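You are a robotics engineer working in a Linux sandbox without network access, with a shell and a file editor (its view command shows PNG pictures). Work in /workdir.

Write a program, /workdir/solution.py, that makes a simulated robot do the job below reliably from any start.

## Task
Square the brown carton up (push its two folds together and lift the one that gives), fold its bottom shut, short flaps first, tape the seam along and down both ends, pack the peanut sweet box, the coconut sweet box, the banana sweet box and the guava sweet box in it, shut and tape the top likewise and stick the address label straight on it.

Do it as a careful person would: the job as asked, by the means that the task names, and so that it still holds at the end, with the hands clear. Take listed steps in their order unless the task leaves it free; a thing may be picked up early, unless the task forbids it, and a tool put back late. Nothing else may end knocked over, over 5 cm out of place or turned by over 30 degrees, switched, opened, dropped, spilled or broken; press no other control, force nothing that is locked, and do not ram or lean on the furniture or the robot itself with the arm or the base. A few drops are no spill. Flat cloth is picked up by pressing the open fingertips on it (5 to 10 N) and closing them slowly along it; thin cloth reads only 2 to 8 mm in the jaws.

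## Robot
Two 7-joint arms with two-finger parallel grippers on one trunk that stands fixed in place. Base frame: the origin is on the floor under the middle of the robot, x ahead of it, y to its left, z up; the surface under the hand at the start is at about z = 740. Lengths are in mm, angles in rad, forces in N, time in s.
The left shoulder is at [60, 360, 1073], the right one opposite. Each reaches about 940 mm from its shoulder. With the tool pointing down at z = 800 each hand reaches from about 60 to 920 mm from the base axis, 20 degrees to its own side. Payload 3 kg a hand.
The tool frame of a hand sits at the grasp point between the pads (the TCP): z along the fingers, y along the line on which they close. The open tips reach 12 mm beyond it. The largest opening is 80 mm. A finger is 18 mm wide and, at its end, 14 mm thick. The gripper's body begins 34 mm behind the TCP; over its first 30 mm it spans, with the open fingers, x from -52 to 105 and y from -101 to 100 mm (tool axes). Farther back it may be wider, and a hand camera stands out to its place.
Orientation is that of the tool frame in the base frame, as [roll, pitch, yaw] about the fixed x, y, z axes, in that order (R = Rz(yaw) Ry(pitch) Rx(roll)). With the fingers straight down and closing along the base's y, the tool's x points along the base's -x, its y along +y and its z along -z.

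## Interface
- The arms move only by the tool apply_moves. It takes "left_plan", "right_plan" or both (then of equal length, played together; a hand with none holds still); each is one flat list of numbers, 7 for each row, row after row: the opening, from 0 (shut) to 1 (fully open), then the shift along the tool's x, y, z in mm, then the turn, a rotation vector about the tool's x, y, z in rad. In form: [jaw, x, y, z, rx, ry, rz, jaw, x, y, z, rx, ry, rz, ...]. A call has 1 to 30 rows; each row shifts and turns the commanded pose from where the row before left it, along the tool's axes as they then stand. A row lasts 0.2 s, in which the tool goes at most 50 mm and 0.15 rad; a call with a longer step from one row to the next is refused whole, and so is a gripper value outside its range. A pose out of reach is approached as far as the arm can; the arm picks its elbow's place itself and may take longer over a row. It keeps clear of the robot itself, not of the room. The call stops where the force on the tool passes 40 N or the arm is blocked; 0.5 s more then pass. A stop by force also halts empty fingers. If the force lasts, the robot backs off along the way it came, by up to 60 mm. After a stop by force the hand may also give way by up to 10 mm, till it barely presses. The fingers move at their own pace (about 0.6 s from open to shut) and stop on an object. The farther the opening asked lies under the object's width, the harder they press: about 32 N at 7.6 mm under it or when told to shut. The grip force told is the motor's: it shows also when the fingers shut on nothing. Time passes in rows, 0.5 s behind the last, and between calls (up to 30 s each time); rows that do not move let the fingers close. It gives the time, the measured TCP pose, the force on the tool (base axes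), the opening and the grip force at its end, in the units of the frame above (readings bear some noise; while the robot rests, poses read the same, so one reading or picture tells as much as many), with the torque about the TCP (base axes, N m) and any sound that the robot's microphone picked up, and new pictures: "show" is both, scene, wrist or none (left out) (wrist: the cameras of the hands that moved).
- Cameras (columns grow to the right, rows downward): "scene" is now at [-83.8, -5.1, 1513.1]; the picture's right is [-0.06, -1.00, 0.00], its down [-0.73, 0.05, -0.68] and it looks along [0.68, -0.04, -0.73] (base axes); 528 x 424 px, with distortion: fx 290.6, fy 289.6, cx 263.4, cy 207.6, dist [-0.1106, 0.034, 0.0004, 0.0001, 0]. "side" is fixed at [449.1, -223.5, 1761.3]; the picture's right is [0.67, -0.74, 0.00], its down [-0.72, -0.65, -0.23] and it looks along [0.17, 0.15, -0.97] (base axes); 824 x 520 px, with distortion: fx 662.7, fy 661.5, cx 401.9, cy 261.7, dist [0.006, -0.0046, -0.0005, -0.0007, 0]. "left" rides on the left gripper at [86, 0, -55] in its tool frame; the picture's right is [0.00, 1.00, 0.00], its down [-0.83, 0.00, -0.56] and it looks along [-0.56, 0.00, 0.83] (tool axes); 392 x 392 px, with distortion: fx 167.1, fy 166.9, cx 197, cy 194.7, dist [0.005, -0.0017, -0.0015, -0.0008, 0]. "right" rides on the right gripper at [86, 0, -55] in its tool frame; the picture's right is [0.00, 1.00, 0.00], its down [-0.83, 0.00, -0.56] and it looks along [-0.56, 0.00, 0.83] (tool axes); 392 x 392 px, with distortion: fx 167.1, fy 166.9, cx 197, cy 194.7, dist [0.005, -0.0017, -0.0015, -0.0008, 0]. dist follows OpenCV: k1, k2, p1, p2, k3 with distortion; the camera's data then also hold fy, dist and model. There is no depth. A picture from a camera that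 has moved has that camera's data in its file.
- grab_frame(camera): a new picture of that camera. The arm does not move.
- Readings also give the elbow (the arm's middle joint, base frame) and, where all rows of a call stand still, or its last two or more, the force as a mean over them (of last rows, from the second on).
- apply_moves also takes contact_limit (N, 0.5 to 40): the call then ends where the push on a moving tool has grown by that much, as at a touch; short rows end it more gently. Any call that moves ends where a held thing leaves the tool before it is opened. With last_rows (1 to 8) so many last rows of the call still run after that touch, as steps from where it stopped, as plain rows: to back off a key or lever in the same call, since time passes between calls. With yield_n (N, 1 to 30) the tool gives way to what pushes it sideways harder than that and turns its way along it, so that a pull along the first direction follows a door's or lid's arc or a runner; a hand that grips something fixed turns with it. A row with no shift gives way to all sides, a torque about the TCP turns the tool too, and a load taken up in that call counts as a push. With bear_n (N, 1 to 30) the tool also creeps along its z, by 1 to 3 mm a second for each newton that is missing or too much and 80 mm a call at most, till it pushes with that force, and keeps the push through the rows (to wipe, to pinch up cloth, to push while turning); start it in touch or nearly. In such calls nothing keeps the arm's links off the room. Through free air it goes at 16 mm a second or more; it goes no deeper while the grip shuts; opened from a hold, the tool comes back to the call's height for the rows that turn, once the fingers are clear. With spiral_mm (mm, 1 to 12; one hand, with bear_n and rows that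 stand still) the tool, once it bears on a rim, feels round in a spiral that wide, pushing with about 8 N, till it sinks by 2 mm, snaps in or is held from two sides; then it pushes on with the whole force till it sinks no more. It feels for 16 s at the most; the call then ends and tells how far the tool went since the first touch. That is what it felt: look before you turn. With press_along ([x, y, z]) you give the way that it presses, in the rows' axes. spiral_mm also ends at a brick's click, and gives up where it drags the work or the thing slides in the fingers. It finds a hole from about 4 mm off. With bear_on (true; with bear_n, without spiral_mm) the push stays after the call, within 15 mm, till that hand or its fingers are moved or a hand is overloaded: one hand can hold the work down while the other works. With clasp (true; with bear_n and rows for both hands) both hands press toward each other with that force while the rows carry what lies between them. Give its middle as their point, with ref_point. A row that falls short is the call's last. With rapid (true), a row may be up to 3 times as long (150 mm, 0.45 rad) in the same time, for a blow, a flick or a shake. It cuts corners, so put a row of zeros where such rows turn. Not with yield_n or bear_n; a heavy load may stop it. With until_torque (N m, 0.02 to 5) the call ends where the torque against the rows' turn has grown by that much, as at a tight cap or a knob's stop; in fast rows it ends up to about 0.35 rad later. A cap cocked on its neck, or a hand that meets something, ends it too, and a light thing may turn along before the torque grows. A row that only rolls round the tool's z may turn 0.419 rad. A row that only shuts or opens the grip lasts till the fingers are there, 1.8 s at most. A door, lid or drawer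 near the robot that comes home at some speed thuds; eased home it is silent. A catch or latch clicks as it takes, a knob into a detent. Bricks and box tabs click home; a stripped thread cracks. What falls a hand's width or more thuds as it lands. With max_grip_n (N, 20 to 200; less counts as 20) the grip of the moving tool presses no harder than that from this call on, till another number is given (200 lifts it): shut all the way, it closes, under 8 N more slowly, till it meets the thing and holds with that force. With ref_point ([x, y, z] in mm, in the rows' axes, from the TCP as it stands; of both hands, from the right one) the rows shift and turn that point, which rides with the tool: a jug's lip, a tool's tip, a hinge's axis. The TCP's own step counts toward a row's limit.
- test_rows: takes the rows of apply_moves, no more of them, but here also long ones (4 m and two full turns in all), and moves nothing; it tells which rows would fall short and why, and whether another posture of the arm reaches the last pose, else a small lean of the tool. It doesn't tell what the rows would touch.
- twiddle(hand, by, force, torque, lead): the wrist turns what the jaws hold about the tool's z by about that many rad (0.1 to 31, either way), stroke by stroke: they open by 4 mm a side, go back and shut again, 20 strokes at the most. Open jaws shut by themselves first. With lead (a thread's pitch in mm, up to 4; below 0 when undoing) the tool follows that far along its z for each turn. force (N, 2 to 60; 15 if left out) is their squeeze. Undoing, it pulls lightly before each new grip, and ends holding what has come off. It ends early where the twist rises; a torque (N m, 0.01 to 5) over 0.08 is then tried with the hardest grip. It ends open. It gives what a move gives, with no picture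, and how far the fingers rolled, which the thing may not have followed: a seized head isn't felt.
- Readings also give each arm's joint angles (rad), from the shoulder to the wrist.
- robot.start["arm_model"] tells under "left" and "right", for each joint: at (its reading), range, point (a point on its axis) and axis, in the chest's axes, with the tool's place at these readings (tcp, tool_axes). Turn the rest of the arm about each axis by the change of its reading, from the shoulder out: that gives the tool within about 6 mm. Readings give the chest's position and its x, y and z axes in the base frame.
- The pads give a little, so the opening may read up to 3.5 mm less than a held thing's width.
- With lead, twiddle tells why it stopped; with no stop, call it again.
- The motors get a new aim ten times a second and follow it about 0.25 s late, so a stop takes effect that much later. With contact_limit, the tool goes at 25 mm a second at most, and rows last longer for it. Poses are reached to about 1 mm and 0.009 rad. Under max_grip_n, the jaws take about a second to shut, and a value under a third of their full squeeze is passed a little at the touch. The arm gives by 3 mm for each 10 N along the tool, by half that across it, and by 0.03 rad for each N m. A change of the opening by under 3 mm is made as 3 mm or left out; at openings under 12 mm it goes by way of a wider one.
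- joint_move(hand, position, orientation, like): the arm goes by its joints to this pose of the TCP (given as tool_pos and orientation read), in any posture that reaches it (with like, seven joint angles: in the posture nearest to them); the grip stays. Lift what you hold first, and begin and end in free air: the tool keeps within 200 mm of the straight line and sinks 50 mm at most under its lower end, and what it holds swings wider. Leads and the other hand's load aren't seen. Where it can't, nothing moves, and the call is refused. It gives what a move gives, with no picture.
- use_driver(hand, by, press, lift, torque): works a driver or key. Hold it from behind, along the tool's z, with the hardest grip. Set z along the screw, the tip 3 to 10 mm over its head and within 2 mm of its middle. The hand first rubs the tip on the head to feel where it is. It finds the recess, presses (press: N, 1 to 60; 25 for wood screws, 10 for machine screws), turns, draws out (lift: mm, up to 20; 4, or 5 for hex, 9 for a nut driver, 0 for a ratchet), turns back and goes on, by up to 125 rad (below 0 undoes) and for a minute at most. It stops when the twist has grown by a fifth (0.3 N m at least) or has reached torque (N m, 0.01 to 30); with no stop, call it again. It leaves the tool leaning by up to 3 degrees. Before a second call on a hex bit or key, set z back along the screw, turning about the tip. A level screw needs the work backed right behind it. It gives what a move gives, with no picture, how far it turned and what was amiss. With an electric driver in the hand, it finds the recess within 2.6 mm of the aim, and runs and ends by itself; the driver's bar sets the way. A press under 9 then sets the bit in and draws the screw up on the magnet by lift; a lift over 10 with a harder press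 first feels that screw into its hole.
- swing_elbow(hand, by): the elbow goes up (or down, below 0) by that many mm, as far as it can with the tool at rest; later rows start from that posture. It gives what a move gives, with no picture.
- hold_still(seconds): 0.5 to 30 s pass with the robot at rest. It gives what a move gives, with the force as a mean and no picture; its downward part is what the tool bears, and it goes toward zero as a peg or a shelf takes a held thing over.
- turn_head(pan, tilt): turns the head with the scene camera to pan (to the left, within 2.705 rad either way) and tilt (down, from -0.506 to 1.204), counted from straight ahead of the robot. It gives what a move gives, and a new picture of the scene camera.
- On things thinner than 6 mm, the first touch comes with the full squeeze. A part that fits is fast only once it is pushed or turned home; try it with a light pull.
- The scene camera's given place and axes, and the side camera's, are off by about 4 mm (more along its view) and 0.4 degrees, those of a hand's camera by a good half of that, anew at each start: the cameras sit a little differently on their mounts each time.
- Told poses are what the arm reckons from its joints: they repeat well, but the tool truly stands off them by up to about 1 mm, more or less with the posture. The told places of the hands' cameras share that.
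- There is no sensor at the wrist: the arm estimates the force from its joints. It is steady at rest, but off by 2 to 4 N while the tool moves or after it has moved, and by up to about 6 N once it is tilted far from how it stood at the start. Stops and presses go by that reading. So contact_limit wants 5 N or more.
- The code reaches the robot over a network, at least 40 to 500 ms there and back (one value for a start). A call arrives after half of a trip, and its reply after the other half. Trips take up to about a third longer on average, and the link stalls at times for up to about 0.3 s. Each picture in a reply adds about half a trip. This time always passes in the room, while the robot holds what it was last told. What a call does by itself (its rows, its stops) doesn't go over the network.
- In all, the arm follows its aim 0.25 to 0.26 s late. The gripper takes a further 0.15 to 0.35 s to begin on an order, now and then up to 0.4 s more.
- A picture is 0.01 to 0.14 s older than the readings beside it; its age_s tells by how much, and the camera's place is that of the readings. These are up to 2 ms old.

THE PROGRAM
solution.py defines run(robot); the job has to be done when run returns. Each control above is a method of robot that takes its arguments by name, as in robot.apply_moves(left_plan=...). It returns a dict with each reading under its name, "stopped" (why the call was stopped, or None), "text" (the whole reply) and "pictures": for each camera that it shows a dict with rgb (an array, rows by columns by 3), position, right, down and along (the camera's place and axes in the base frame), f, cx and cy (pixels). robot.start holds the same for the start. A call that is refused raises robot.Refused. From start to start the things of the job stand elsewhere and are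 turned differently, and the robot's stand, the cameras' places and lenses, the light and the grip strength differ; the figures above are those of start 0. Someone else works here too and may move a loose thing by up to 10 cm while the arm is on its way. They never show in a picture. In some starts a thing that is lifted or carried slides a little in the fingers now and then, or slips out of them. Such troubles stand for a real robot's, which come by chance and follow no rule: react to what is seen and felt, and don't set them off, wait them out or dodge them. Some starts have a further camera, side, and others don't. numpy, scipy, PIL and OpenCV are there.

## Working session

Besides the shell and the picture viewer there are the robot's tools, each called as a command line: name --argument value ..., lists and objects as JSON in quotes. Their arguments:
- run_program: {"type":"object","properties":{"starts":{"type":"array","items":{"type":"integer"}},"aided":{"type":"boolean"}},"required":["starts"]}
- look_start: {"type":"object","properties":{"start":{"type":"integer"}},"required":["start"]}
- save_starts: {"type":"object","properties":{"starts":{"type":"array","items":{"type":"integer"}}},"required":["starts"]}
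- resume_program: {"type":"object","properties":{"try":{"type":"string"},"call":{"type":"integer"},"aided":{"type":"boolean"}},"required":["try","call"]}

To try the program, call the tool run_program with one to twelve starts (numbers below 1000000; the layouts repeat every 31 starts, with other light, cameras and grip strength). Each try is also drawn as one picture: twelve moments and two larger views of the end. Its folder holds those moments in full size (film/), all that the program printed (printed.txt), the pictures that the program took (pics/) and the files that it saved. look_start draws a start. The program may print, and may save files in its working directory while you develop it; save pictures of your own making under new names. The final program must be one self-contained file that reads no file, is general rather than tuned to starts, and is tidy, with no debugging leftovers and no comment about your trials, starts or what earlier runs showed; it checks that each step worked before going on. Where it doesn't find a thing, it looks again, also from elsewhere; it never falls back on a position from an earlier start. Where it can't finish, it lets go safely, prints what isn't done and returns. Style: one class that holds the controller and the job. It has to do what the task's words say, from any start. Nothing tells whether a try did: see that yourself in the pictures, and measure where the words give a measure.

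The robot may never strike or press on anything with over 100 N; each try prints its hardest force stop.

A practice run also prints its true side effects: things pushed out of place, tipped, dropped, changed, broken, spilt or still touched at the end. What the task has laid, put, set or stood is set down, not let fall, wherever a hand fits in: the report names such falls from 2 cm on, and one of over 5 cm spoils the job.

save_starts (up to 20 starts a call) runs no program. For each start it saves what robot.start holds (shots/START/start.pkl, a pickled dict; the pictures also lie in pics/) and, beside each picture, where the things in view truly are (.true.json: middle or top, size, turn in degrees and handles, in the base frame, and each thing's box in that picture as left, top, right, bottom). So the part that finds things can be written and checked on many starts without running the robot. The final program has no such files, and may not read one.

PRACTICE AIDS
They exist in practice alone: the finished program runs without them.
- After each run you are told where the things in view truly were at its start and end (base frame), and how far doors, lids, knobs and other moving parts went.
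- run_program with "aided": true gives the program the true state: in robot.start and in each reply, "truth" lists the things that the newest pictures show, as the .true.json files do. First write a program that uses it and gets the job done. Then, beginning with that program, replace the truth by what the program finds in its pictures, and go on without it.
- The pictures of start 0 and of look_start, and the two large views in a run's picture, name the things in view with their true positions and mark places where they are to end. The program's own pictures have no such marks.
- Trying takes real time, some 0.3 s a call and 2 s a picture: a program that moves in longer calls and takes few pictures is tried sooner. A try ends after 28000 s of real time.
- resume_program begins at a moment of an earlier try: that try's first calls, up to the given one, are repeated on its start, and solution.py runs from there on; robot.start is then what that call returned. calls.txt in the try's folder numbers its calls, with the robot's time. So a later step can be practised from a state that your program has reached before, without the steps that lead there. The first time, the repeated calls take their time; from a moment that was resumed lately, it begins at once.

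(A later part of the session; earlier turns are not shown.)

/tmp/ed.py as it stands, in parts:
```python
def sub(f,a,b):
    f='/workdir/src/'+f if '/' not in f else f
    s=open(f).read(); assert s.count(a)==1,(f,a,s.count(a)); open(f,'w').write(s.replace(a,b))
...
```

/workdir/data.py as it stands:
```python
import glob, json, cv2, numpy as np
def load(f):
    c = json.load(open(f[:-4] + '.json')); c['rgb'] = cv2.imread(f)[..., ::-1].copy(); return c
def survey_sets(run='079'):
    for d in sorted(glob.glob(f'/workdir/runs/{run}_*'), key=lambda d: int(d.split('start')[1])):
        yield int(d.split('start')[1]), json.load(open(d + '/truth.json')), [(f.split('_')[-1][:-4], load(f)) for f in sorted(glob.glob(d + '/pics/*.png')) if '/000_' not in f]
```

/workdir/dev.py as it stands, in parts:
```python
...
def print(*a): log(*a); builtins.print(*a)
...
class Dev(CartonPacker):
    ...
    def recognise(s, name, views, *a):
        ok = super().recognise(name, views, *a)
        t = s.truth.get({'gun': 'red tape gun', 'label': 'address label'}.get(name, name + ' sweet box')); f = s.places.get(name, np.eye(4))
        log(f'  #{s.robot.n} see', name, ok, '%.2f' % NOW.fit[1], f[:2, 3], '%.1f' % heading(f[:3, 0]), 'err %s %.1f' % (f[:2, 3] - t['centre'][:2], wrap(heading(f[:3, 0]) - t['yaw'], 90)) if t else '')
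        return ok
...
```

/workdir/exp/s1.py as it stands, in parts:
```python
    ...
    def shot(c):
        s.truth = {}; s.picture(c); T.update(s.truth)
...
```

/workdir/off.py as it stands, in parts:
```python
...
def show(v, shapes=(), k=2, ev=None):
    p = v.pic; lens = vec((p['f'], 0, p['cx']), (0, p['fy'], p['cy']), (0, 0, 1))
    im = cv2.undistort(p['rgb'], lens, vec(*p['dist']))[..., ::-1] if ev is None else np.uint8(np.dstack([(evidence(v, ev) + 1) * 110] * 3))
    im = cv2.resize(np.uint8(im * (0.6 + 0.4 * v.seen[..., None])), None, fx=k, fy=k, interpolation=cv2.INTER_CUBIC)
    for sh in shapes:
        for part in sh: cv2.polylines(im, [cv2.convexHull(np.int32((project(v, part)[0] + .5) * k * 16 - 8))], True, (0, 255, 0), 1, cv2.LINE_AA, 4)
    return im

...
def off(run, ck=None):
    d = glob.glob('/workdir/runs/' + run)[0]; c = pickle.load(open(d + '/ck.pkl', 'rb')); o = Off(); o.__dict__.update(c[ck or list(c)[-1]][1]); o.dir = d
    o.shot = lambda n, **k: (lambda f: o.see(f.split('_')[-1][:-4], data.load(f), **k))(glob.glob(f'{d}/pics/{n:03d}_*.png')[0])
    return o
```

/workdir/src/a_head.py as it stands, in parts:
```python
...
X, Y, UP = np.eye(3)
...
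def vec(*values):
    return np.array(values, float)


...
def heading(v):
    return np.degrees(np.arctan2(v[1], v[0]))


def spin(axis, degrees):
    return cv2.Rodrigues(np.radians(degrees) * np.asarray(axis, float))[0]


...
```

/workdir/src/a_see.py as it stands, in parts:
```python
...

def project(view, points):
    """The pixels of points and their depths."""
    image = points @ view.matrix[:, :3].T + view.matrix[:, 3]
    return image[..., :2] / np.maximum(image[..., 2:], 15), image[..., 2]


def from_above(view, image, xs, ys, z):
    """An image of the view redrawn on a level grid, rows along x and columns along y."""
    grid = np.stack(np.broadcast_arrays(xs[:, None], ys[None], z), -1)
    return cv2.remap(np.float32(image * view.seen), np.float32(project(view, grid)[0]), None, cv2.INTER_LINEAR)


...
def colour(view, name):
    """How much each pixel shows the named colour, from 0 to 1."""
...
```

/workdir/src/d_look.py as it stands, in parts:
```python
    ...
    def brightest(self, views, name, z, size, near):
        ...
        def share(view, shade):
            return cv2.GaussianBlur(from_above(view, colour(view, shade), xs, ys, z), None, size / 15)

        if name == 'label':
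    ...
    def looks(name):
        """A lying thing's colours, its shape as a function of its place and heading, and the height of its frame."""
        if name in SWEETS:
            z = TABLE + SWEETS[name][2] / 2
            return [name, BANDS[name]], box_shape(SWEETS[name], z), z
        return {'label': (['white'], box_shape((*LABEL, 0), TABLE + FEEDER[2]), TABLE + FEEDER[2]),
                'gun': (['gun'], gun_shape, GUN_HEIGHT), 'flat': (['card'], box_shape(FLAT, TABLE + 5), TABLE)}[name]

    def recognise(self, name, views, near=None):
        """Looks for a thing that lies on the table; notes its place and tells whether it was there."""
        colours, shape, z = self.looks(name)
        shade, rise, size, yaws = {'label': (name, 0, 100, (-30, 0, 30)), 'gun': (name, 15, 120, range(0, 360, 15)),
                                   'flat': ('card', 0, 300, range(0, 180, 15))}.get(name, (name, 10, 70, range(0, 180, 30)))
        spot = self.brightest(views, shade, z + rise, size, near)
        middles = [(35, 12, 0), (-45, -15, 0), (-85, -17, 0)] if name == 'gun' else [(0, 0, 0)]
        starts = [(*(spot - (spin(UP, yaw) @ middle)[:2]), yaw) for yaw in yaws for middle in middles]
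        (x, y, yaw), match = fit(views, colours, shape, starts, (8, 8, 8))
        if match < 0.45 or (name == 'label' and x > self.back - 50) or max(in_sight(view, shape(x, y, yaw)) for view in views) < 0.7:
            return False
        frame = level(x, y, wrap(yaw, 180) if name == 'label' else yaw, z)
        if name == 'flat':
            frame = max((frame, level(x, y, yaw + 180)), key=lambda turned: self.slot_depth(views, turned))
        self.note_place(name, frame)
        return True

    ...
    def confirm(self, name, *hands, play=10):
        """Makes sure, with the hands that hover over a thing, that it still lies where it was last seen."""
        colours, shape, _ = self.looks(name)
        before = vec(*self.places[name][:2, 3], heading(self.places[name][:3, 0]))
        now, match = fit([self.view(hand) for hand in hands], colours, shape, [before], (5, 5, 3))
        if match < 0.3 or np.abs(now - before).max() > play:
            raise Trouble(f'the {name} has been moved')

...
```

```bash
cd /workdir; cat src/g_pack.py src/h_label.py src/y_run.py src/z_tail.py; cat dev.py; cat off.py; cat mk; cat rep.sh
```

```text
    # ---------------------------------------------------------------- the sweet boxes

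    def grasp(self, name, box, pitches, things=None):
        """The best way to take a box by its long sides with the hand at one of these pitches."""
        length, width, height = SWEETS[name]
        found = []
        for yaw, pitch, play in product(wrist_yaw('left', heading(box[:3, 0]) + vec(0, 180)), pitches, (22, 14)):
            offset, jaw = length / 2 - 10 if pitch < 0 else -7, (width + play) / 80
            frame = pose(box[:3, 3] + spin(UP, yaw) @ vec(offset, 0, height / 2 + 1), tool(yaw, pitch))
            room = min(self.clearance(shift(frame, rise * UP), jaw, [name], things)[0] for rise in (0, 20, 45, 70, 100))
            room = min(room, slack('left', frame) + 3, 190 + yaw, 95 - yaw)
            merit = min(room, 12) + play / 10 - abs(yaw + 60) / 100 - abs(pitch) / 10
            found.append((merit, SimpleNamespace(room=room, frame=frame, jaw=jaw, pitch=pitch)))
        return max(found, key=first)[1]

    def later_room(self, name, box):
        """The clearance with which a box at this place can be taken once the open carton stands at its spot."""
        gone = ('flat', *list(SWEETS)[:list(SWEETS).index(name)])
        things = {other: thing for other, thing in self.things.items() if other not in gone}
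        return self.grasp(name, box, [PACKING_PITCH[name]], {**parts_of('carton', level(*self.spot, 0)), **things}).room

    def free_sweet(self, name):
        top = place(self.places[name], SWEETS[name][2] / 2 * UP)
        self.pull_clear('left', name, top, lambda box: self.grasp(name, box, ASIDE_PITCHES).room)

    def take_sweet(self, name, pitches, make_room):
        """Picks a box up with the left hand and gives the hand's pitch."""
        for _ in range(4):
            grasp = self.grasp(name, self.find(name), pitches)
            if grasp.room >= 5:
                break
            make_room(name)
        else:
            raise Trouble(f'the {name} sweet box cannot be picked up')
        self.move(left=self.way_to('left', shift(grasp.frame, 70 * UP), grasp.jaw), spare=[name])
        self.confirm(name, 'left')
        self.move(left=grasp.frame, step=8, spare=[name], contact_limit=TOUCH)
        self.confirm(name, 'left')
        if abs(self.grip('left', 0, max_grip_n=20, spare=[name]) + 1 - SWEETS[name][1]) > 4:
            raise Trouble(f'the {name} sweet box is not between the fingers')
        self.forget(name)
        self.put_down['left'] = partial(self.set_down, name, self.places[name], grasp)
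        self.nudge('left', 110 * UP)
        return grasp.pitch

    def set_down(self, name, box, grasp):
        """Sets the held box on the table."""
        self.move(left=self.way_to('left', shift(grasp.frame, 60 * UP), height=1000 if 'carton' in self.things else 880), spare=PARTS['carton'])
        self.move(left=grasp.frame, step=8)
        self.put_down.pop('left', None)
        self.grip('left', grasp.jaw)
        self.nudge('left', 80 * UP)
        self.note_place(name, box)

    def free_place(self, name, pitch):
        """The nearest place that the carton does not need and from which a box can easily be taken again."""
        now = self.places[name]
        places = [level(x, y, yaw, now[2, 3]) for x in np.arange(self.edge + 60, 850, 25)
                  for y in np.arange(-150, self.left_edge - 65, 25) for yaw in (0, -45, -90, -135)]
        places = [frame for frame in places if box_distance(self.needed, frame, SWEETS[name]) > 25]
        places.sort(key=lambda frame: np.linalg.norm(frame[:3, 3] - now[:3, 3]))
        for gap in (36, 24, 14):
            for frame in places:
                if self.room_for(name, frame) > gap and min(self.grasp(name, frame, [pitch]).room, self.later_room(name, frame)) > gap / 2:
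                    return frame
        raise Trouble(f'there is no free place for the {name} sweet box')

    def set_aside(self, name):
        pitch = self.take_sweet(name, ASIDE_PITCHES, self.free_sweet)
        goal = self.free_place(name, pitch)
        self.set_down(name, goal, self.grasp(name, goal, [pitch]))

    def clear_boxes(self, names):
        """Sets the boxes aside that are in the carton's way or would be hard to take later, the one that is easiest to take first."""
        self.park('right')
        while names:
            name = max(names, key=lambda name: self.grasp(name, self.places[name], ASIDE_PITCHES).room)
            names.remove(name)
            self.set_aside(name)
        self.park('left')

    def put_sweet(self, name, end, base):
        """Lowers the held box into the far (end 1) or near (end -1) half of the carton, onto the height base."""
        width, height = SWEETS[name][1:]
        tilted = PACKING_PITCH[name] < 0
        orientation = tool(heading(end * self.along), 6 if tilted else 0)

        def at(out, z):
            return pose(vec(*(self.centre + end * out * self.along)[:2], z), orientation)

        out, low = (55, TABLE + 61) if tilted else (45, base + height - 4)
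        self.move(left=self.way_to('left', at(40, 990)))
        self.move(left=[at(40, 930), at(40, 862), at(out, 838)], step=12, spare=PARTS['carton'])
        self.move(left=at(out, low), step=5, spare=PARTS['carton'])
        self.put_down.pop('left')
        self.grip('left', (width + 12) / 80, spare=PARTS['carton'])
        self.move(left=[at(out, 838), at(40, 862)], step=15, spare=PARTS['carton'])
        self.move(left=at(40, 1020), spare=PARTS['carton'])

    def lies_inside(self, name, end, base):
        """Tells, looking in from above, whether a box lies in its half of the carton."""
        view = self.look_at('left', vec(*(self.centre + end * 45 * self.along)[:2], base), 300)
        shape = box_shape((*SWEETS[name][:2], 0), base + SWEETS[name][2])
        starts = [(*(self.centre + end * out * self.along)[:2], heading(self.along)) for out in (25, 45, 60)]
        (x, y, _), match = fit([view], [name, BANDS[name]], shape, starts, (6, 6, 6))
        return match > 0.2 and box_distance(vec(x, y, TABLE + 50), *self.things['carton']) < -10

    def pack(self, name):
        """Adds a box to one of two piles. The lower ones are held tilted, so that they reach down to the floor."""
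        index = list(SWEETS).index(name)
        end, base = (-1) ** index, TABLE + 2 * BOARD + (list(SWEETS.values())[index - 2][2] if index > 1 else 0)
        self.things.update(self.carton_parts())
        self.needed = footprint(self.things['carton'][0], 260, 300)
        if name in self.things or not self.lies_inside(name, end, base):
            self.take_sweet(name, [PACKING_PITCH[name]], self.set_aside)
            self.find_carton('right')
            self.things.update(self.carton_parts())
            self.put_sweet(name, end, base)
            if not self.lies_inside(name, end, base):
                raise Trouble(f'the {name} sweet box is not seen in the carton')
        self.forget('carton')
        if self.loose == [name]:
            self.park('left')
            self.find_carton()
        self.loose.remove(name)

    # ---------------------------------------------------------------- the label

    def take_label(self):
        """Pinches the end of the label that stands over the feeder's edge and draws it off."""
        label = self.find('label')
        ahead = label[:3, 0]
        orientation = aim(cos(35) * ahead - sin(35) * UP, np.cross(UP, ahead))
        pinch = pose(place(label, (13 - LABEL[0] / 2, 0, 2)) - 12 * orientation[:, 2], orientation)
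        del self.things['label']
        self.move(left=self.way_to('left', shift(pinch, 10 * UP - 30 * ahead), 0.3, 950))
        self.confirm('label', 'left')
        self.move(left=[shift(pinch, -25 * ahead), pinch], step=5, spare=['feeder'], contact_limit=TOUCH)
        self.confirm('label', 'left')
        if not 0.15 < self.grip('left', 0, max_grip_n=200) < 1.5:
            raise Trouble('the label is not between the fingers')
        self.move(left=shift(pinch, -90 * orientation[:, 2]), step=5, spare=['feeder'])
        self.nudge('left', 130 * UP)

    def lay_label(self):
        """Lays the label beside the seam, free end first."""
        self.take_label()
        self.find_carton('right')
        across = np.cross(UP, self.along)
        orientation = aim(cos(38) * self.along - sin(38) * UP, across)

        def at(angle, back=0):
            tips = self.centre + 38 * across + (40 - back - 87 * cos(angle)) * self.along + (LID + 87 * sin(angle)) * UP
            return pose(tips - 12 * orientation[:, 2], orientation)

        self.move(left=[shift(at(45), 80 * UP), shift(at(45), 15 * UP)])
        self.move(left=[at(angle) for angle in (45, 35, 25, 15, 11)], step=4)
        self.grip('left', 0.12)
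        self.move(left=shift(at(11, 30), 8 * UP), step=3)
        self.nudge('left', 100 * UP)
        self.find_stuck_label()

    def find_stuck_label(self):
        """The frame of the label on the carton."""
        top = self.centre + LID * UP
        starts = [(*top[:2] + (x, y), heading(self.along)) for x in (-30, 0, 30) for y in (0, 38)]
        (x, y, yaw), match = fit([self.look_at('left', top, 260)], ['white'], box_shape((*LABEL, 0), top[2]), starts, (6, 6, 4))
        if match < 0.3:
            raise Trouble('the label is not seen on the carton')
        return level(x, y, yaw, top[2])

    def press_label(self):
        """Dabs the label on from end to end."""
        self.find_carton()
        self.park('right')
        label = self.find_stuck_label()
        dabs = [touching(tool(heading(label[:3, 0]), 5), place(label, (along, 0, 0)), UP, 24) for along in (40, 20, 0, -20, -40)]
        self.move(left=[(shift(dabs[0], 70 * UP), 0.3), shift(dabs[0], 12 * UP)])
        for dab in dabs:
            self.move(left=[shift(dab, 8 * UP), shift(dab, -5 * UP), None, None, shift(dab, 8 * UP)], step=4)
        skew = wrap(heading(self.find_stuck_label()[:3, 0]) - heading(self.along), 180)
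        self.park('left')
        if abs(skew) > 8:
            print(f'The label sits askew by {abs(skew):.0f} degrees.')

    # ---------------------------------------------------------------- the job

    def steps(self):
        def shut(side, play):
            return [(f'fold the short {side} flaps', self.fold_short_flaps), (f'fold the long {side} flaps', self.fold_long_flaps),
                    (f'tape the {side}', self.tape), ('put the tape gun back', partial(self.return_gun, play))]

        return [('find the things', self.survey), ('square the carton up', self.square_up), ('stand it up', self.stand_up),
                ('spread the bottom flaps', self.spread_flaps), *shut('bottom', (120, 40)),
                ('turn the carton over', self.turn_over), ('spread the top flaps', self.spread_flaps),
                *[(f'pack the {name} sweet box', partial(self.pack, name)) for name in SWEETS], *shut('top', (20, 10)),
                ('lay the label on', self.lay_label), ('press the label on', self.press_label)]

    def persist(self, step):
        """Tries a step until it works, backing off and looking again after each trouble; gives the last trouble if it never does."""
        trouble = None
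        for _ in range(TRIES):
            try:
                if trouble and self.flaps:
                    self.find_carton()
                step()
                return None
            except (Trouble, self.robot.Refused) as error:
                trouble = error
                self.retreat()
        return trouble

    def run(self):
        steps = self.steps()
        for index, (_, step) in enumerate(steps):
            trouble = self.persist(step)
            if trouble:
                print(f'Not done ({trouble}):', ', '.join(words for words, _ in steps[index:]))
                return
        print('The carton is packed, taped and labelled.')


def run(robot):
    CartonPacker(robot).run()

import pickle, os, base64, sys, builtins
np.set_printoptions(suppress=True, precision=1, linewidth=220)
CK = None
LAST = {}
NOW = SimpleNamespace(s=None, step='', brief=[], fit=None)
def log(*a, **k):
    with open('out.txt', 'a') as f: builtins.print(*a, **k, file=f)
def print(*a): log(*a); builtins.print(*a)
def where(skip=('move', 'nudge', 'grip', 'both', 'roll', '_move', '__init__', '_fit', '<listcomp>', 'fold')):
    f = sys._getframe(1); out = []
    while f and len(out) < 2:
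        if f.f_code.co_name not in skip: out.append(f'{f.f_code.co_name}:{f.f_lineno}')
        f = f.f_back
    return '<'.join(out)
class Trouble(Exception):
    def __init__(e, text):
        super().__init__(text); s = NOW.s
        short = text.replace('; the commanded pose is now the measured one', '').replace('(the readings are from after the stop)', '').replace('\n', ' ')
        log('TROUBLE', s.robot.n, where(), short)
        for h in HANDS: log('   ', h, s.measured(h)[:3, 3], s.reading[h + '_joint angles'])
        NOW.brief.append(f'[{NOW.step} #{s.robot.n} {where().split("<")[0]} {short[:75]}]')
        s.checkpoint(f'trouble{len(NOW.brief)}')
class Count:
    def __init__(s, r, n): s._r, s.n, s.start, s.Refused = r, n, r.start, r.Refused
    def __getattr__(s, k):
        f = getattr(s._r, k)
        def g(**kw):
            s.n += 1
            try: return f(**kw)
            except s.Refused as e:
                log('REFUSED', k, e); NOW.brief.append(f'[{NOW.step} refused {k} {str(e)[:60]}]'); raise
        return g
_plain_fit = fit
def _fit(views, names, shape, starts, steps, margin=35):
    found, match = _plain_fit(views, names, shape, starts, steps, margin); NOW.fit = found, match
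    w = where()
    if w.startswith('confirm'): log(f'  #{NOW.s.robot.n} {w} {names[0]} {found - starts[0]} {match:.2f}')
    elif not w.startswith(('calibrate', 'recognise')): log(f'  #{NOW.s.robot.n} {w} {names[0]} {found} {match:.2f}')
    return found, match
fit = _fit
class Dev(CartonPacker):
    truth = {}
    def carton_views(s, hands):
        s.truth = {}
        return super().carton_views(hands)
    def move(s, left=None, right=None, **k):
        n = len(s.all_heard)
        try: super().move(left, right, **k)
        finally:
            hs = [h for h, w in zip(HANDS, (left, right)) if w is not None]
            with open('moves.txt', 'a') as f:
                f.write(f"{s.robot.n} t={s.reading['t']:.0f} {where()} " + ' '.join(f"{h[0]}{np.int32(s.measured(h)[:3, 3])} F{s.force(h)} g{s.gap(h)}" for h in hs) + ' ' + ' '.join(s.all_heard[n:]) + '\n')
    all_heard = []
    def take(s, o):
        t = o.get('truth')
        if o.get('heard'): s.all_heard += [w.strip() for w in str(o['heard']).split(',')]
        if t:
            s.truth = dict(s.truth)
            for k in (t['things'] if isinstance(t, dict) else t):
                s.truth[k['name']] = k; n = k['name']
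                if 'centre' in k and (n.endswith('box') or n in ('red tape gun', 'label feeder', 'brown carton')):
                    c = np.array(k['centre']); old = LAST.setdefault(n, (c, 0)); LAST[n] = (c, o.get('t'))
                    if np.linalg.norm(c - old[0]) > 12 and c[2] < 800: log(f"  MOVED {n} {old[0]}@{old[1]} -> {c}@{o.get('t')} yaw {k['yaw']} tilt {k.get('tilt')}")
        with open('log.txt', 'a') as f:
            f.write(f"{s.robot.n} t={o.get('t')} " + ' | '.join(f"{h[0]} {o.get(h + '_tool_pos')} F{o.get(h + '_contact_force')} g{o.get(h + '_finger_gap')} q{o.get(h + '_joint angles')}" for h in HANDS) + f" {o.get('heard') or ''} {o.get('stopped') or ''}\n")
        return super().take(o)
    def true_carton(s):
        t = {n[13:]: v for n, v in s.truth.items() if n.startswith('brown carton')}
        w = [v['now'] if 'back' not in n else 180 - v['now'] for n, v in t.items() if n.endswith('wall')]
        th = np.mean(w) if w else 90; e = vec(cos(th), 0, sin(th)); n = vec(-sin(th), 0, cos(th))
        mid = {'front': vec(0, 0, -1.75), 'back': 150 * e + vec(0, 0, 1.75), 'left': vec(-105, 0, 0) + 75 * e + 1.75 * n, 'right': vec(105, 0, 0) + 75 * e - 1.75 * n}
        A = []; B = []
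        for k, v in t.items():
            p = k.split()
            if k == '': A.append(mid['front']); B.append(v['centre'])
            elif p[-1] == 'wall': A.append(mid[p[0]]); B.append(v['centre'])
            elif p[-1] == 'flap': A.append(mid[p[0]] + vec(0, (51 if p[0] in ('front', 'back') else 47) * (1 if p[1] == 'top' else -1), 0)); B.append(v['pivot'])
        if len(A) < 3: return None, th, ''
        A = np.array(A) - 75 * e; B = np.array(B, float)
        R = Rotation.align_vectors(B - B.mean(0), A - A.mean(0))[0].as_matrix(); c = B.mean(0) - R @ A.mean(0)
        sh = lambda n: ''.join(w[0] if w not in ('back', 'bottom') else {'back': 'k', 'bottom': 'B'}[w] for w in n.split()[:2])
        return pose(c, np.c_[R[:, 0], -R[:, 2], R[:, 1]]), th, ' '.join(f"{sh(n)}={v['now']:.0f}" for n, v in sorted(t.items()) if n.endswith('flap'))
    def fit_carton(s, *a):
        r = super().fit_carton(*a)
        K, th, fl = s.true_carton() if s.truth else (None, 0, '')
        if K is not None: log(f'      err {s.centre - K[:3, 3]} {wrap(r[1] - heading(K[:3, 0]), 180):.1f} th={th:.0f} {fl}')
        return r
    def recognise(s, name, views, *a):
        ok = super().recognise(name, views, *a)
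        t = s.truth.get({'gun': 'red tape gun', 'label': 'address label'}.get(name, name + ' sweet box')); f = s.places.get(name, np.eye(4))
        log(f'  #{s.robot.n} see', name, ok, '%.2f' % NOW.fit[1], f[:2, 3], '%.1f' % heading(f[:3, 0]), 'err %s %.1f' % (f[:2, 3] - t['centre'][:2], wrap(heading(f[:3, 0]) - t['yaw'], 90)) if t else '')
        return ok
    def choose_spots(s):
        super().choose_spots(); log('spots', s.flat_spot[:2, 3], vec(*s.spot), 'edge', s.edge, s.in_the_way(s.reserved))
    def gun_note(s, tag):
        s.truth = {}; s.picture('right'); t = s.truth.get('red tape gun')
        if not t: return
        G = np.linalg.inv(s.measured('right') @ np.linalg.inv(s.in_gun)); c, h = place(G, t['centre']), place(G, t['handles'][0])
        log(f'  #{s.robot.n} gun', tag, 'in_gun', s.in_gun[:3, 3], 'centre', c, 'handle', h, 'droop %.1f' % np.degrees(np.arctan2(h[2] - c[2], c[0] - h[0])), s.reading['right_grip_force'])
    def take_gun(s):
        super().take_gun()
        if AIDED: s.gun_note('up')
    def run_tape(s):
        n = len(s.all_heard); ok = super().run_tape(); log('  tape', ok, ''.join(w[0] for w in s.all_heard[n:]))
        if AIDED: s.gun_note('after')
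        return ok
    def lies_inside(s, *a):
        s.truth = {}; ok = super().lies_inside(*a)
        if s.truth: log('   ', [(n[:3], np.round(np.array(t['centre']) - s.centre * [1, 1, 0]).tolist(), t['yaw'], t.get('tilt')) for n, t in s.truth.items() if 'sweet' in n and np.linalg.norm(np.array(t['centre']) - s.centre) < 150])
        return ok
    def checkpoint(s, name):
        d = {k: v for k, v in s.__dict__.items() if k not in ('robot', 'reading', 'ck', 'truth', 'put_down', 'all_heard')}
        s.ck[name] = pickle.loads(pickle.dumps((s.robot.n, d)))
        pickle.dump(s.ck, open('ck.pkl', 'wb'))
    def named_steps(s):
        names = [getattr(f, '__name__', None) or (f.args[0] if f.func.__name__ == 'pack' else f.func.__name__) for _, f in s.steps()]
        return [(n + '2' * (n in names[:i]), f) for i, (n, (_, f)) in enumerate(zip(names, s.steps()))]
    def play(s, steps):
        for name, step in steps:
            NOW.step = name; s.checkpoint(name)
            log('STEP', name, 'call', s.robot.n, 't', round(s.reading['t']))
            if s.persist(step): return print(*NOW.brief[-7:], 'FAILED', name)
        s.checkpoint('end'); print(*NOW.brief[-7:], 'DONE')
def boot(robot):
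    global AIDED
    n, d = pickle.loads(base64.b64decode(CK)) if CK else (0, {})
    s = Dev(Count(robot, n)); s.__dict__.update(d); s.ck = {}; NOW.s = s; AIDED = 'truth' in robot.start
    if d and 'back' not in d: s.back = min(d['things']['poster'][0][0, 3] - 72.5, s.edge + 520)
    return s
"""offline access to the perception: exec(open('off.py').read())"""
import glob, json, re, sys, time
exec(''.join(open(f).read() for f in sorted(glob.glob('/workdir/src/*.py'))))
np.set_printoptions(suppress=True, precision=1, linewidth=200)
import data, kin
class Off(CartonPacker):
    def __init__(s):
        s.reading = {}; s.hand_points = np.vstack([lattice(*p) for p in HAND_PARTS]); s.greys = {}; s.edge = 500.; s.things = {}; s.mounts = {h: [] for h in HANDS}; s.places = {}; s.loose = list(SWEETS)
    def picture(s, cam): return s.pic
    def see(s, cam, pic, frames=None, gaps=None, elbows=None):
        s.pic = pic
        for h in HANDS:
            T = (frames or {}).get(h, pose((380, 560 * SIDE[h], 1100), tool()))
            if h == cam:
                R = vec(pic['right'], pic['down'], pic['along']).T @ vec((0, 1, 0), (-.826, 0, -.563), (-.563, 0, .826)); T = pose(pic['position'] - R @ vec(86, 0, -55), R)
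            s.reading.update({h + '_tool_pos': T[:3, 3], h + '_orientation': Rotation.from_matrix(T[:3, :3]).as_euler('xyz'), h + '_finger_gap': (gaps or {}).get(h, 80), h + '_elbow': (elbows or {}).get(h, (0, 420 * SIDE[h], 1400))})
        v = s.view(cam); v.pic = pic; return v
def show(v, shapes=(), k=2, ev=None):
    p = v.pic; lens = vec((p['f'], 0, p['cx']), (0, p['fy'], p['cy']), (0, 0, 1))
    im = cv2.undistort(p['rgb'], lens, vec(*p['dist']))[..., ::-1] if ev is None else np.uint8(np.dstack([(evidence(v, ev) + 1) * 110] * 3))
    im = cv2.resize(np.uint8(im * (0.6 + 0.4 * v.seen[..., None])), None, fx=k, fy=k, interpolation=cv2.INTER_CUBIC)
    for sh in shapes:
        for part in sh: cv2.polylines(im, [cv2.convexHull(np.int32((project(v, part)[0] + .5) * k * 16 - 8))], True, (0, 255, 0), 1, cv2.LINE_AA, 4)
    return im

import pickle
def off(run, ck=None):
    d = glob.glob('/workdir/runs/' + run)[0]; c = pickle.load(open(d + '/ck.pkl', 'rb')); o = Off(); o.__dict__.update(c[ck or list(c)[-1]][1]); o.dir = d
    o.shot = lambda n, **k: (lambda f: o.see(f.split('_')[-1][:-4], data.load(f), **k))(glob.glob(f'{d}/pics/{n:03d}_*.png')[0])
    return o
#!/usr/bin/env python3
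"""mk exp.py [runprefix checkpoint]  -> solution.py (dev build);  mk final -> tidy build"""
import sys, glob, pickle, base64, py_compile
src = ''.join(open(f).read() for f in sorted(glob.glob('src/*.py')))
if sys.argv[1] != 'final':
    src += open('dev.py').read() + open('aid.py').read() + open(sys.argv[1]).read()
    import os; src += '\nFROM, UNTIL = %r, %r\n' % (os.environ.get('FROM') or (sys.argv[3] if len(sys.argv) > 3 else None), os.environ.get('UNTIL'))
    src += 'CKNAME = %r\n' % (sys.argv[3] if len(sys.argv) > 3 else '')
    if len(sys.argv) > 2:
        d = glob.glob('runs/%s*' % sys.argv[2])[0]; ck = pickle.load(open(d + '/ck.pkl', 'rb'))
        n, st = ck[sys.argv[3]]
        if len(sys.argv) > 4: n = int(sys.argv[4])
        print('try', d[5:], 'call', n, [l for l in open(d + '/calls.txt') if l.split() and l.split()[0] == str(n)])
        src += '\nCK = %r\n' % base64.b64encode(pickle.dumps((n, st)))
open('solution.py', 'w').write(src); py_compile.compile('solution.py', doraise=True)
#!/bin/bash
# rep.sh RUN : brief report of a batch
for d in /workdir/runs/$1_*; do echo "== ${d##*/} $(grep -h '^spots' $d/out.txt | cut -c1-60) $(grep -h '  tape' $d/out.txt | tr -d '\n') $(tail -1 $d/out.txt | grep -o -E 'DONE|FAILED.*')"; grep -h -E "TROUBLE|REFUSED" $d/out.txt | sed 's/stopped in row/row/; s/the force on the tool passed its limit/force/' | cut -c1-150 | head -${2:-4}; done
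```

```bash
cd /workdir; grep -E "see|TROUBLE" runs/101_start99/out.txt | head -30; ls runs/101_start99/pics | grep png | tr '\n' ' ' | cut -c1-1500; echo; grep -E "see|TROUBLE" runs/101_start104/out.txt | head -20; ls runs/101_start104/pics | grep png | tr '\n' ' '
```

```text
  #9 see flat True 0.91 [ 730.8 -213. ] -107.2 
  #9 see gun True 0.66 [ 778.  -539.2] -13.1 
  #9 see label True 0.86 [765.1 281.8] 8.2 err [-12.9   7.8] 1.2
  #9 see peanut True 0.66 [625.6 156.3] 96.8 err [-10.4   6.3] 6.8
  #9 see coconut True 0.86 [614.6 302.2] 123.7 err [-11.4   8.2] -1.3
  #9 see banana True 0.84 [708.7  63.6] 17.6 err [-8.3  7.6] 0.6
  #9 see guava True 0.87 [854.6 104. ] 144.9 err [-8.4  8. ] 1.9
  #12 see gun True 0.94 [ 783.8 -543.6] -13.7 err [ 0.8 -1.6] 0.3
  #15 see banana True 0.89 [717.4  56.8] 17.2 err [0.4 0.8] 0.2
  #15 see guava True 0.93 [862.8  95.6] 143.1 err [-0.2 -0.4] 0.1
  #15 see flat True 0.96 [ 737.7 -217.3] -108.5 
  #21 see coconut True 0.93 [624.8 297.2] 124.5 err [-1.2  3.2] -0.5
  #21 see banana True 0.92 [716.6  57. ] 16.4 err [-0.4  1. ] -0.6
  #21 see guava True 0.94 [863.4  96.5] 142.8 err [0.4 0.5] -0.2
  #21 see peanut True 0.85 [634.3 151.4] 90.8 err [-1.7  1.4] 0.8
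  #24 see peanut True 0.81 [635.  150.2] 92.4 err [-1.   0.2] 2.4
  #24 see banana True 0.90 [715.7  57. ] 16.5 err [-1.3  1. ] -0.5
  #24 see coconut True 0.94 [625.2 294.4] 124.7 err [-0.8  0.4] -0.3
  #27 see guava True 0.95 [863.2  96. ] 143.3 err [ 0.2 -0. ] 0.3
  #27 see banana True 0.97 [716.5  56.9] 16.7 err [-0.5  0.9] -0.3
  #30 see guava True 0.96 [862.8  96.1] 142.7 err [-0.2  0.1] -0.3
  #33 see peanut True 0.86 [635.1 150.4] 89.4 err [-0.9  0.4] -0.6
  #33 see banana True 0.93 [715.3  57. ] 17.0 err [-1.7  1. ] -0.0
  #33 see guava True 0.93 [860.9  95.2] 142.3 err [-2.1 -0.8] -0.7
  #33 see label True 0.92 [776.8 274.1] 7.0 err [-1.2  0.1] -0.0
  #36 see banana True 0.89 [716.9  56.4] 17.0 err [-0.1  0.4] -0.0
  #36 see guava True 0.94 [862.5  95.2] 142.6 err [-0.5 -0.8] -0.4
  #36 see flat True 0.96 [ 737.5 -218.6] -108.7 
  #41 see coconut True 0.90 [626. 295.] 124.9 err [0. 1.] -0.1
  #41 see banana True 0.92 [717.3  56.4] 16.3 err [0.3 0.4] -0.7
000_left.png 000_right.png 000_scene.png 000_side.png 003_scene.png 004_scene.png 005_scene.png 008_scene.png 009_scene.png 012_right.png 016_right.png 023_left.png 027_left.png 030_left.png 034_left.png 037_left.png 041_right.png 047_left.png 050_left.png 054_left.png 072_left.png 075_left.png 079_left.png 097_left.png 100_left.png 104_left.png 122_left.png 125_left.png 129_left.png 150_right.png 155_right.png 172_right.png 175_scene.png 176_scene.png 179_right.png 182_scene.png 183_scene.png 186_right.png 189_scene.png 190_scene.png 193_right.png 196_scene.png 197_scene.png 217_right.png 220_scene.png 221_scene.png 224_right.png 227_scene.png 228_scene.png 231_right.png 234_scene.png 235_scene.png 238_right.png 241_scene.png 242_scene.png 262_right.png 265_scene.png 266_scene.png 269_right.png 272_scene.png 273_scene.png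 276_right.png 279_scene.png 280_scene.png 283_right.png 286_scene.png 287_scene.png 306_right.png 310_scene.png 311_scene.png 314_right.png 317_scene.png 318_scene.png 321_right.png 324_scene.png 325_scene.png 328_right.png 331_scene.png 332_scene.png 351_right.png 355_scene.png 356_scene.png 359_right.png 362_scene.png 363_scene.png 366_right.png 369_scene.png 370_scene.png 373_right.png 376_scene.png 377_scene.png 

  #9 see flat True 0.96 [ 697.7 -184.8] -75.2 
  #9 see gun True 0.79 [ 690.7 -503.3] -6.5 
  #9 see label True 0.91 [784.6 235.3] 13.5 err [9.6 5.3] 0.5
  #9 see peanut True 0.71 [603.5 270.8] 16.7 err [8.5 3.8] 3.7
  #9 see coconut True 0.79 [643.7 357.3] -0.2 err [9.7 6.3] 2.8
  #9 see banana True 0.87 [615.9 171. ] 145.9 err [9.9 4. ] 0.9
  #9 see guava True 0.93 [550.2  46.4] 70.9 err [10.2  2.4] 1.9
  #12 see gun False 0.37 [ 690.7 -503.3] -6.5 err [14.7 -2.3] -0.5
  #16 see gun True 0.78 [ 690.2 -503.3] -6.4 err [14.2 -2.3] -0.4
  #19 see gun False 0.37 [ 690.2 -503.3] -6.4 err [14.2 -2.3] -0.4
  #23 see gun True 0.78 [ 690.2 -503.3] -6.4 err [14.2 -2.3] -0.4
  #26 see gun False 0.37 [ 690.2 -503.3] -6.4 err [14.2 -2.3] -0.4
  #30 see gun True 0.78 [ 690.3 -503. ] -6.4 err [14.3 -2. ] -0.4
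  #33 see gun False 0.38 [ 690.3 -503. ] -6.4 err [14.3 -2. ] -0.4
  #37 see gun True 0.78 [ 690.2 -503.1] -6.5 err [14.2 -2.1] -0.5
TROUBLE 37 find:731<survey:746 the gun cannot be seen clearly
  #62 see flat True 0.96 [ 698. -185.] -74.8 
  #62 see gun True 0.78 [ 690.2 -503.3] -6.4 err [14.2 -2.3] -0.4
  #62 see label True 0.90 [784.8 235.5] 13.3 err [9.8 5.5] 0.3
  #62 see peanut True 0.71 [603.4 270.4] 17.0 err [8.4 3.4] 4.0
000_left.png 000_right.png 000_scene.png 000_side.png 003_scene.png 004_scene.png 005_scene.png 008_scene.png 009_scene.png 012_right.png 016_scene.png 017_scene.png 020_right.png 024_scene.png 025_scene.png 028_right.png 032_scene.png 033_scene.png 036_right.png 040_scene.png 041_scene.png 063_scene.png 064_scene.png 065_scene.png 068_scene.png 069_scene.png 072_right.png 076_scene.png 077_scene.png 080_right.png 084_scene.png 085_scene.png 088_right.png 092_scene.png 093_scene.png 096_right.png 100_scene.png 101_scene.png 122_scene.png 123_scene.png 124_scene.png 127_scene.png 128_scene.png 131_right.png 135_scene.png 136_scene.png 139_right.png 142_scene.png 143_scene.png 146_right.png 149_scene.png 150_scene.png 153_right.png 157_scene.png 158_scene.png 179_scene.png 180_scene.png 181_scene.png 184_scene.png 185_scene.png 188_right.png 191_scene.png 192_scene.png 195_right.png 198_scene.png 199_scene.png 202_right.png 205_scene.png 206_scene.png 209_right.png 212_scene.png 213_scene.png 233_scene.png 234_scene.png 235_scene.png 238_scene.png 239_scene.png 242_right.png 245_scene.png 246_scene.png 249_right.png 252_scene.png 253_scene.png 256_right.png 259_scene.png 260_scene.png 263_right.png 266_scene.png 267_scene.png 
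```

```bash
cd /workdir; cat > /tmp/t1.py <<'E'
exec(open('off.py').read())
ims=[]
for run,n,name,ck in (('101_start99',172,'card','trouble1'),('101_start104',12,'gun','trouble1'),('101_start101',None,'card','trouble1')):
    o=off(run,ck)
    if n is None:
        fs=sorted(glob.glob(o.dir+'/pics/*_right.png')); print([f[-13:] for f in fs]); n=int(fs[-1][-13:-10])
    print(run,{k:np.exp(v) for k,v in o.greys.items()})
    v=o.shot(n); print(np.exp(o.greys['right']))
    ims.append(np.vstack([show(v,k=1),show(v,k=1,ev=[name])]))
cv2.imwrite('v/m.png',np.hstack(ims))
E
python3 /tmp/t1.py
```

```text
101_start99 {'scene': array([ 94.077,  99.506, 105.317], dtype=float32), 'right': array([104.667, 109.512, 113.97 ], dtype=float32), 'left': array([104.411, 105.922, 108.46 ], dtype=float32)}
[108.645 113.716 118.35 ]
101_start104 {'scene': array([82.616, 85.697, 88.13 ], dtype=float32), 'right': array([107.568, 112.123, 115.898], dtype=float32)}
[92.295 96.192 99.642]
['000_right.png', '012_right.png', '016_right.png', '040_right.png', '197_right.png', '203_right.png', '219_right.png', '226_right.png', '233_right.png', '240_right.png', '264_right.png', '271_right.png', '278_right.png', '285_right.png', '309_right.png', '316_right.png', '323_right.png', '330_right.png', '353_right.png', '361_right.png', '368_right.png', '375_right.png', '398_right.png', '406_right.png', '413_right.png', '420_right.png']
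101_start101 {'scene': array([113.655, 116.189, 115.479], dtype=float32), 'right': array([136.842, 137.437, 132.374], dtype=float32), 'left': array([147.794, 145.185, 140.297], dtype=float32)}
[143.033 143.791 138.41 ]
```

View /workdir/v/m.png

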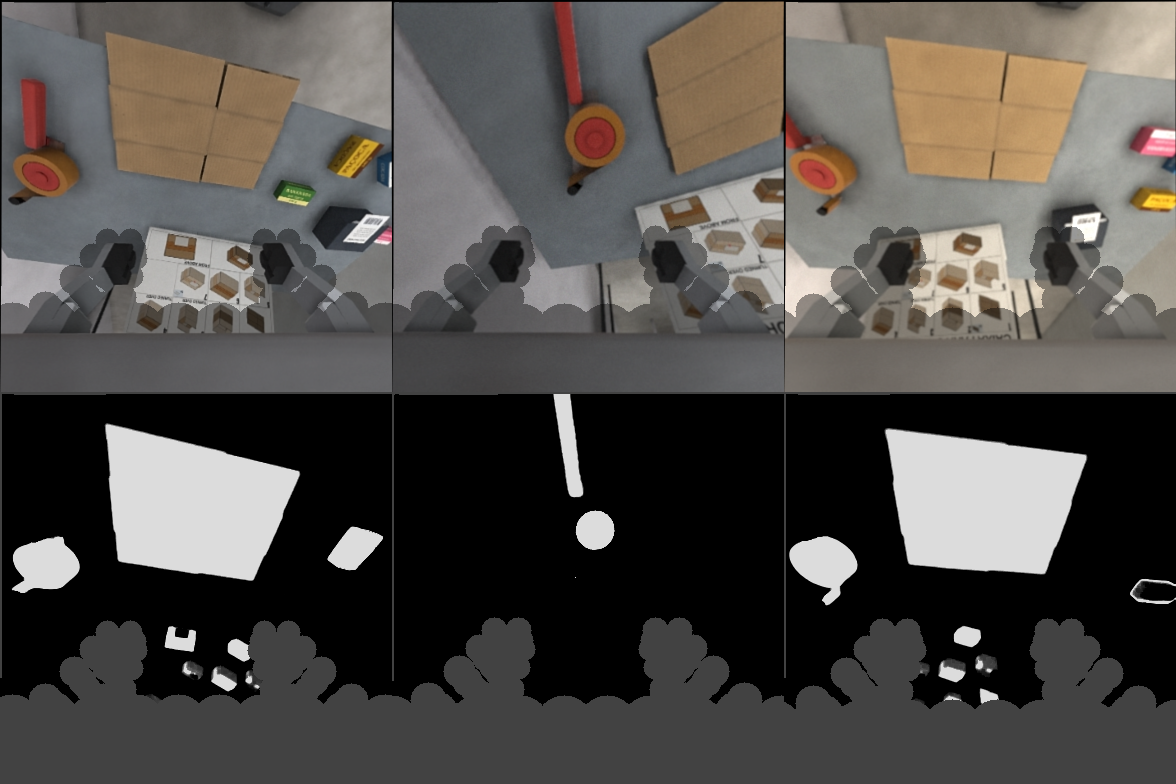

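```bash
cd /workdir; cat > /tmp/t1.py <<'E'
exec(open('off.py').read())
ims=[]
_fit=fit
def fit(*a,**k):
    r=_fit(*a,**k); print('   fit',r); global LF; LF=r; return r
for run,n,name,ck in (('101_start99',172,'flat','trouble1'),('101_start104',12,'gun','trouble1'),('101_start101',420,'flat','trouble1')):
    o=off(run,ck)
    print(run,o.mounts['right'], o.places[name][:3,3])
    v=o.shot(n); print(o.recognise(name,[v],o.places[name][:3,3]))
    ims.append(show(v,[o.looks(name)[1](*LF[0])],k=1))
cv2.imwrite('v/m.png',np.hstack(ims))
E
python3 /tmp/t1.py; grep -E "see flat|TROUBLE|confirm" runs/101_start99/out.txt | head -20
```

```text
101_start99 [array([ 1.479, -0.538,  0.067]), array([ 2.05 , -0.549, -0.069]), array([ 1.37 , -0.536,  0.262]), array([ 1.612, -0.947, -0.105]), array([ 2.006, -1.214,  0.138]), array([ 2.099, -0.947, -0.855]), array([ 2.192, -0.887,  0.224]), array([ 1.913, -0.798, -0.26 ])] [ 641.047 -214.179  740.   ]
   fit (array([ 597.477, -272.936,    5.323]), 0.36395852505283277)
False
101_start104 [array([-0.739,  1.41 ,  1.24 ]), array([-0.618,  0.552,  1.1  ]), array([-0.828,  0.883,  1.451]), array([-0.506,  0.825,  0.778])] [ 690.179 -503.123  769.   ]
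   fit (array([ 745.936, -481.776,  182.611]), 0.3719561774620247)
False
101_start101 [array([-1.753,  2.245,  3.436]), array([-1.709,  1.792,  2.463]), array([-1.747,  1.921,  2.853]), array([-2.005,  1.546,  2.235]), array([-1.683,  1.598,  1.91 ]), array([-2.085,  1.67 ,  3.53 ]), array([-2.092,  1.806,  2.084]), array([-1.958,  1.282,  2.823])] [ 615.54  -308.944  740.   ]
   fit (array([ 560.538, -353.38 ,  182.077]), 0.4031882887454648)
False
  #9 see flat True 0.91 [ 730.8 -213. ] -107.2 
  #15 see flat True 0.96 [ 737.7 -217.3] -108.5 
  #36 see flat True 0.96 [ 737.5 -218.6] -108.7 
  #44 confirm:737<take_sweet:1393 peanut [ 0.3 -1.7 -0.7] 0.89
  #47 confirm:737<take_sweet:1395 peanut [ 1.7 -2.4 -0.1] 0.89
  #65 confirm:737<take_sweet:1393 coconut [ 1.5 -1.5  0.1] 0.95
  #68 confirm:737<take_sweet:1395 coconut [ 2.1 -1.7  0.6] 0.76
  #86 confirm:737<take_sweet:1393 banana [ 0.3 -0.7 -0. ] 0.94
  #89 confirm:737<take_sweet:1395 banana [ 0.8 -0.7  0. ] 0.96
  #107 confirm:737<take_sweet:1393 guava [ 0.7 -0.7 -0.7] 0.97
  #110 confirm:737<take_sweet:1395 guava [ 1.1 -0.8  0.2] 0.89
  #128 see flat True 0.97 [ 737.  -217.9] -108.6 
  #133 confirm:737<drag:866 card [  6.2 -12.5   0.6] 0.99
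  #148 see flat False 0.36 [ 646. -220.] -84.5 
  #152 see flat True 0.94 [ 641.1 -213.2] -85.6 
  #155 see flat False 0.35 [ 641.1 -213.2] -85.6 
  #159 see flat True 0.94 [ 641.  -213.9] -86.0 
  #162 see flat False 0.34 [ 641.  -213.9] -86.0 
  #166 see flat True 0.94 [ 640.9 -214.4] -85.7 
  #169 see flat False 0.33 [ 640.9 -214.4] -85.7 
```

View /workdir/v/m.png

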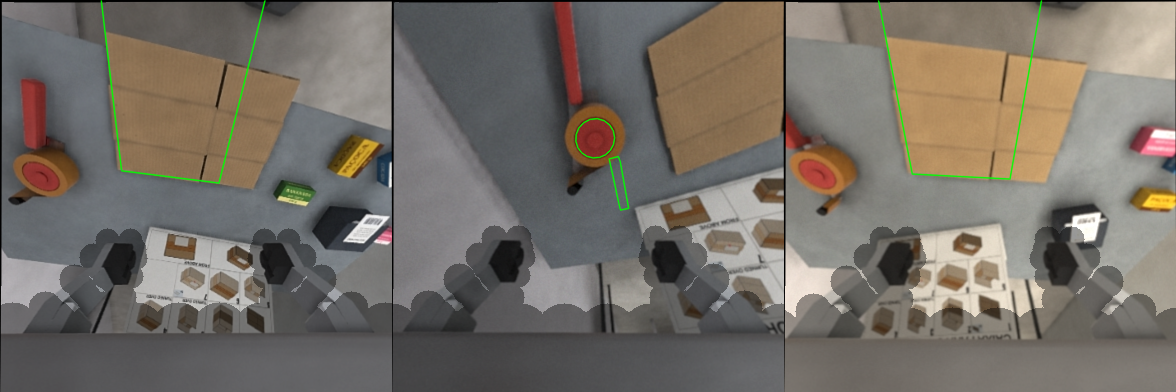

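```bash
cd /workdir; cat > /tmp/e.py <<'E'
exec(open('/tmp/ed.py').read())
sub('src/d_look.py', """        starts = [(*(spot - (spin(UP, yaw) @ middle)[:2]), yaw) for yaw in yaws for middle in middles]
""", """        starts = [(*(spot + size / 9 * vec(*aside) - (spin(UP, yaw) @ middle)[:2]), yaw)
                  for yaw in yaws for middle in middles for aside in product((0, -1, 1), repeat=2)]
        if name in self.places:
            starts.append(numbers_of(self.places[name]))
""")
sub('src/d_look.py', """        before = vec(*self.places[name][:2, 3], heading(self.places[name][:3, 0]))
""", """        before = numbers_of(self.places[name])
""")
sub('src/d_look.py', """            return cv2.GaussianBlur(from_above(view, colour(view, shade), xs, ys, z), None, size / 15)
""", """            return cv2.GaussianBlur(from_above(view, colour(view, shade), xs, ys, z), None, size / 15, borderType=cv2.BORDER_CONSTANT)
""")
sub('src/a_see.py', """def project(view, points):""", """def numbers_of(frame):
    \"\"\"The place and the heading of a level frame.\"\"\"
    return vec(*frame[:2, 3], heading(frame[:3, 0]))


def project(view, points):""")
E
python3 /tmp/e.py; cat /tmp/ed.py; grep -n "heading(.*\[:3, 0\])" src/*.py | cut -c1-170
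cat > /tmp/t1.py <<'E'
exec(open('off.py').read())
_fit=fit
def fit(*a,**k):
    r=_fit(*a,**k); global LF; LF=r; return r
for run,n,name,ck in (('101_start99',172,'flat','trouble1'),('101_start104',12,'gun','trouble1'),('101_start101',420,'flat','trouble1')):
    o=off(run,ck); near=o.places.pop(name)[:3,3]
    v=o.shot(n); t=time.time(); print(o.recognise(name,[v],near),LF,time.time()-t)
E
python3 /tmp/t1.py
```

```text
def sub(f,a,b):
    f='/workdir/src/'+f if '/' not in f else f
    s=open(f).read(); assert s.count(a)==1,(f,a,s.count(a)); open(f,'w').write(s.replace(a,b))
def between(f,a,b,new):
    f='/workdir/src/'+f if '/' not in f else f
    s=open(f).read(); assert s.count(a)==1,(f,a,s.count(a)); i=s.index(a); j=s.index(b,i+1) if b else len(s); open(f,'w').write(s[:i]+new+s[j:])
src/a_head.py:140:    return heading(swing.apply(-frame[:3, 0]))
src/a_head.py:168:    return place(level(*frame[:2, 3], heading(frame[:3, 0]), TABLE + 10), [(x, y, 0) for x in xs for y in ys])
src/a_see.py:15:    return vec(*frame[:2, 3], heading(frame[:3, 0]))
src/d_square.py:50:        yaw, turn = heading(start[:3, 0]), wrap(heading(goal[:3, 0]) - heading(start[:3, 0]))
src/d_square.py:78:        turn = wrap(heading(way[-1][:3, 0]) - heading(way[0][:3, 0]))
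src/d_square.py:122:        frame, yaw, wall = shift(flat, -HALF_WIDTH * flat[:3, 0]), heading(flat[:3, 0]), 2 * HALF_WIDTH
src/g_pack.py:7:        for yaw, pitch, play in product(wrist_yaw('left', heading(box[:3, 0]) + vec(0, 180)), pitches, (22, 14)):
src/h_label.py:51:        dabs = [touching(tool(heading(label[:3, 0]), 5), place(label, (along, 0, 0)), UP, 24) for along in (40, 20, 0, -20, -40)]
src/h_label.py:55:        skew = wrap(heading(self.find_stuck_label()[:3, 0]) - heading(self.along), 180)
True (array([ 648.308, -218.877,   92.721]), 0.9616748849760953) 0.06137585639953613
True (array([ 674.784, -500.912,  353.814]), 0.9435420161897861) 0.2653770446777344
True (array([ 614.089, -304.64 ,   89.582]), 0.9562160532326859) 0.060924530029296875
```

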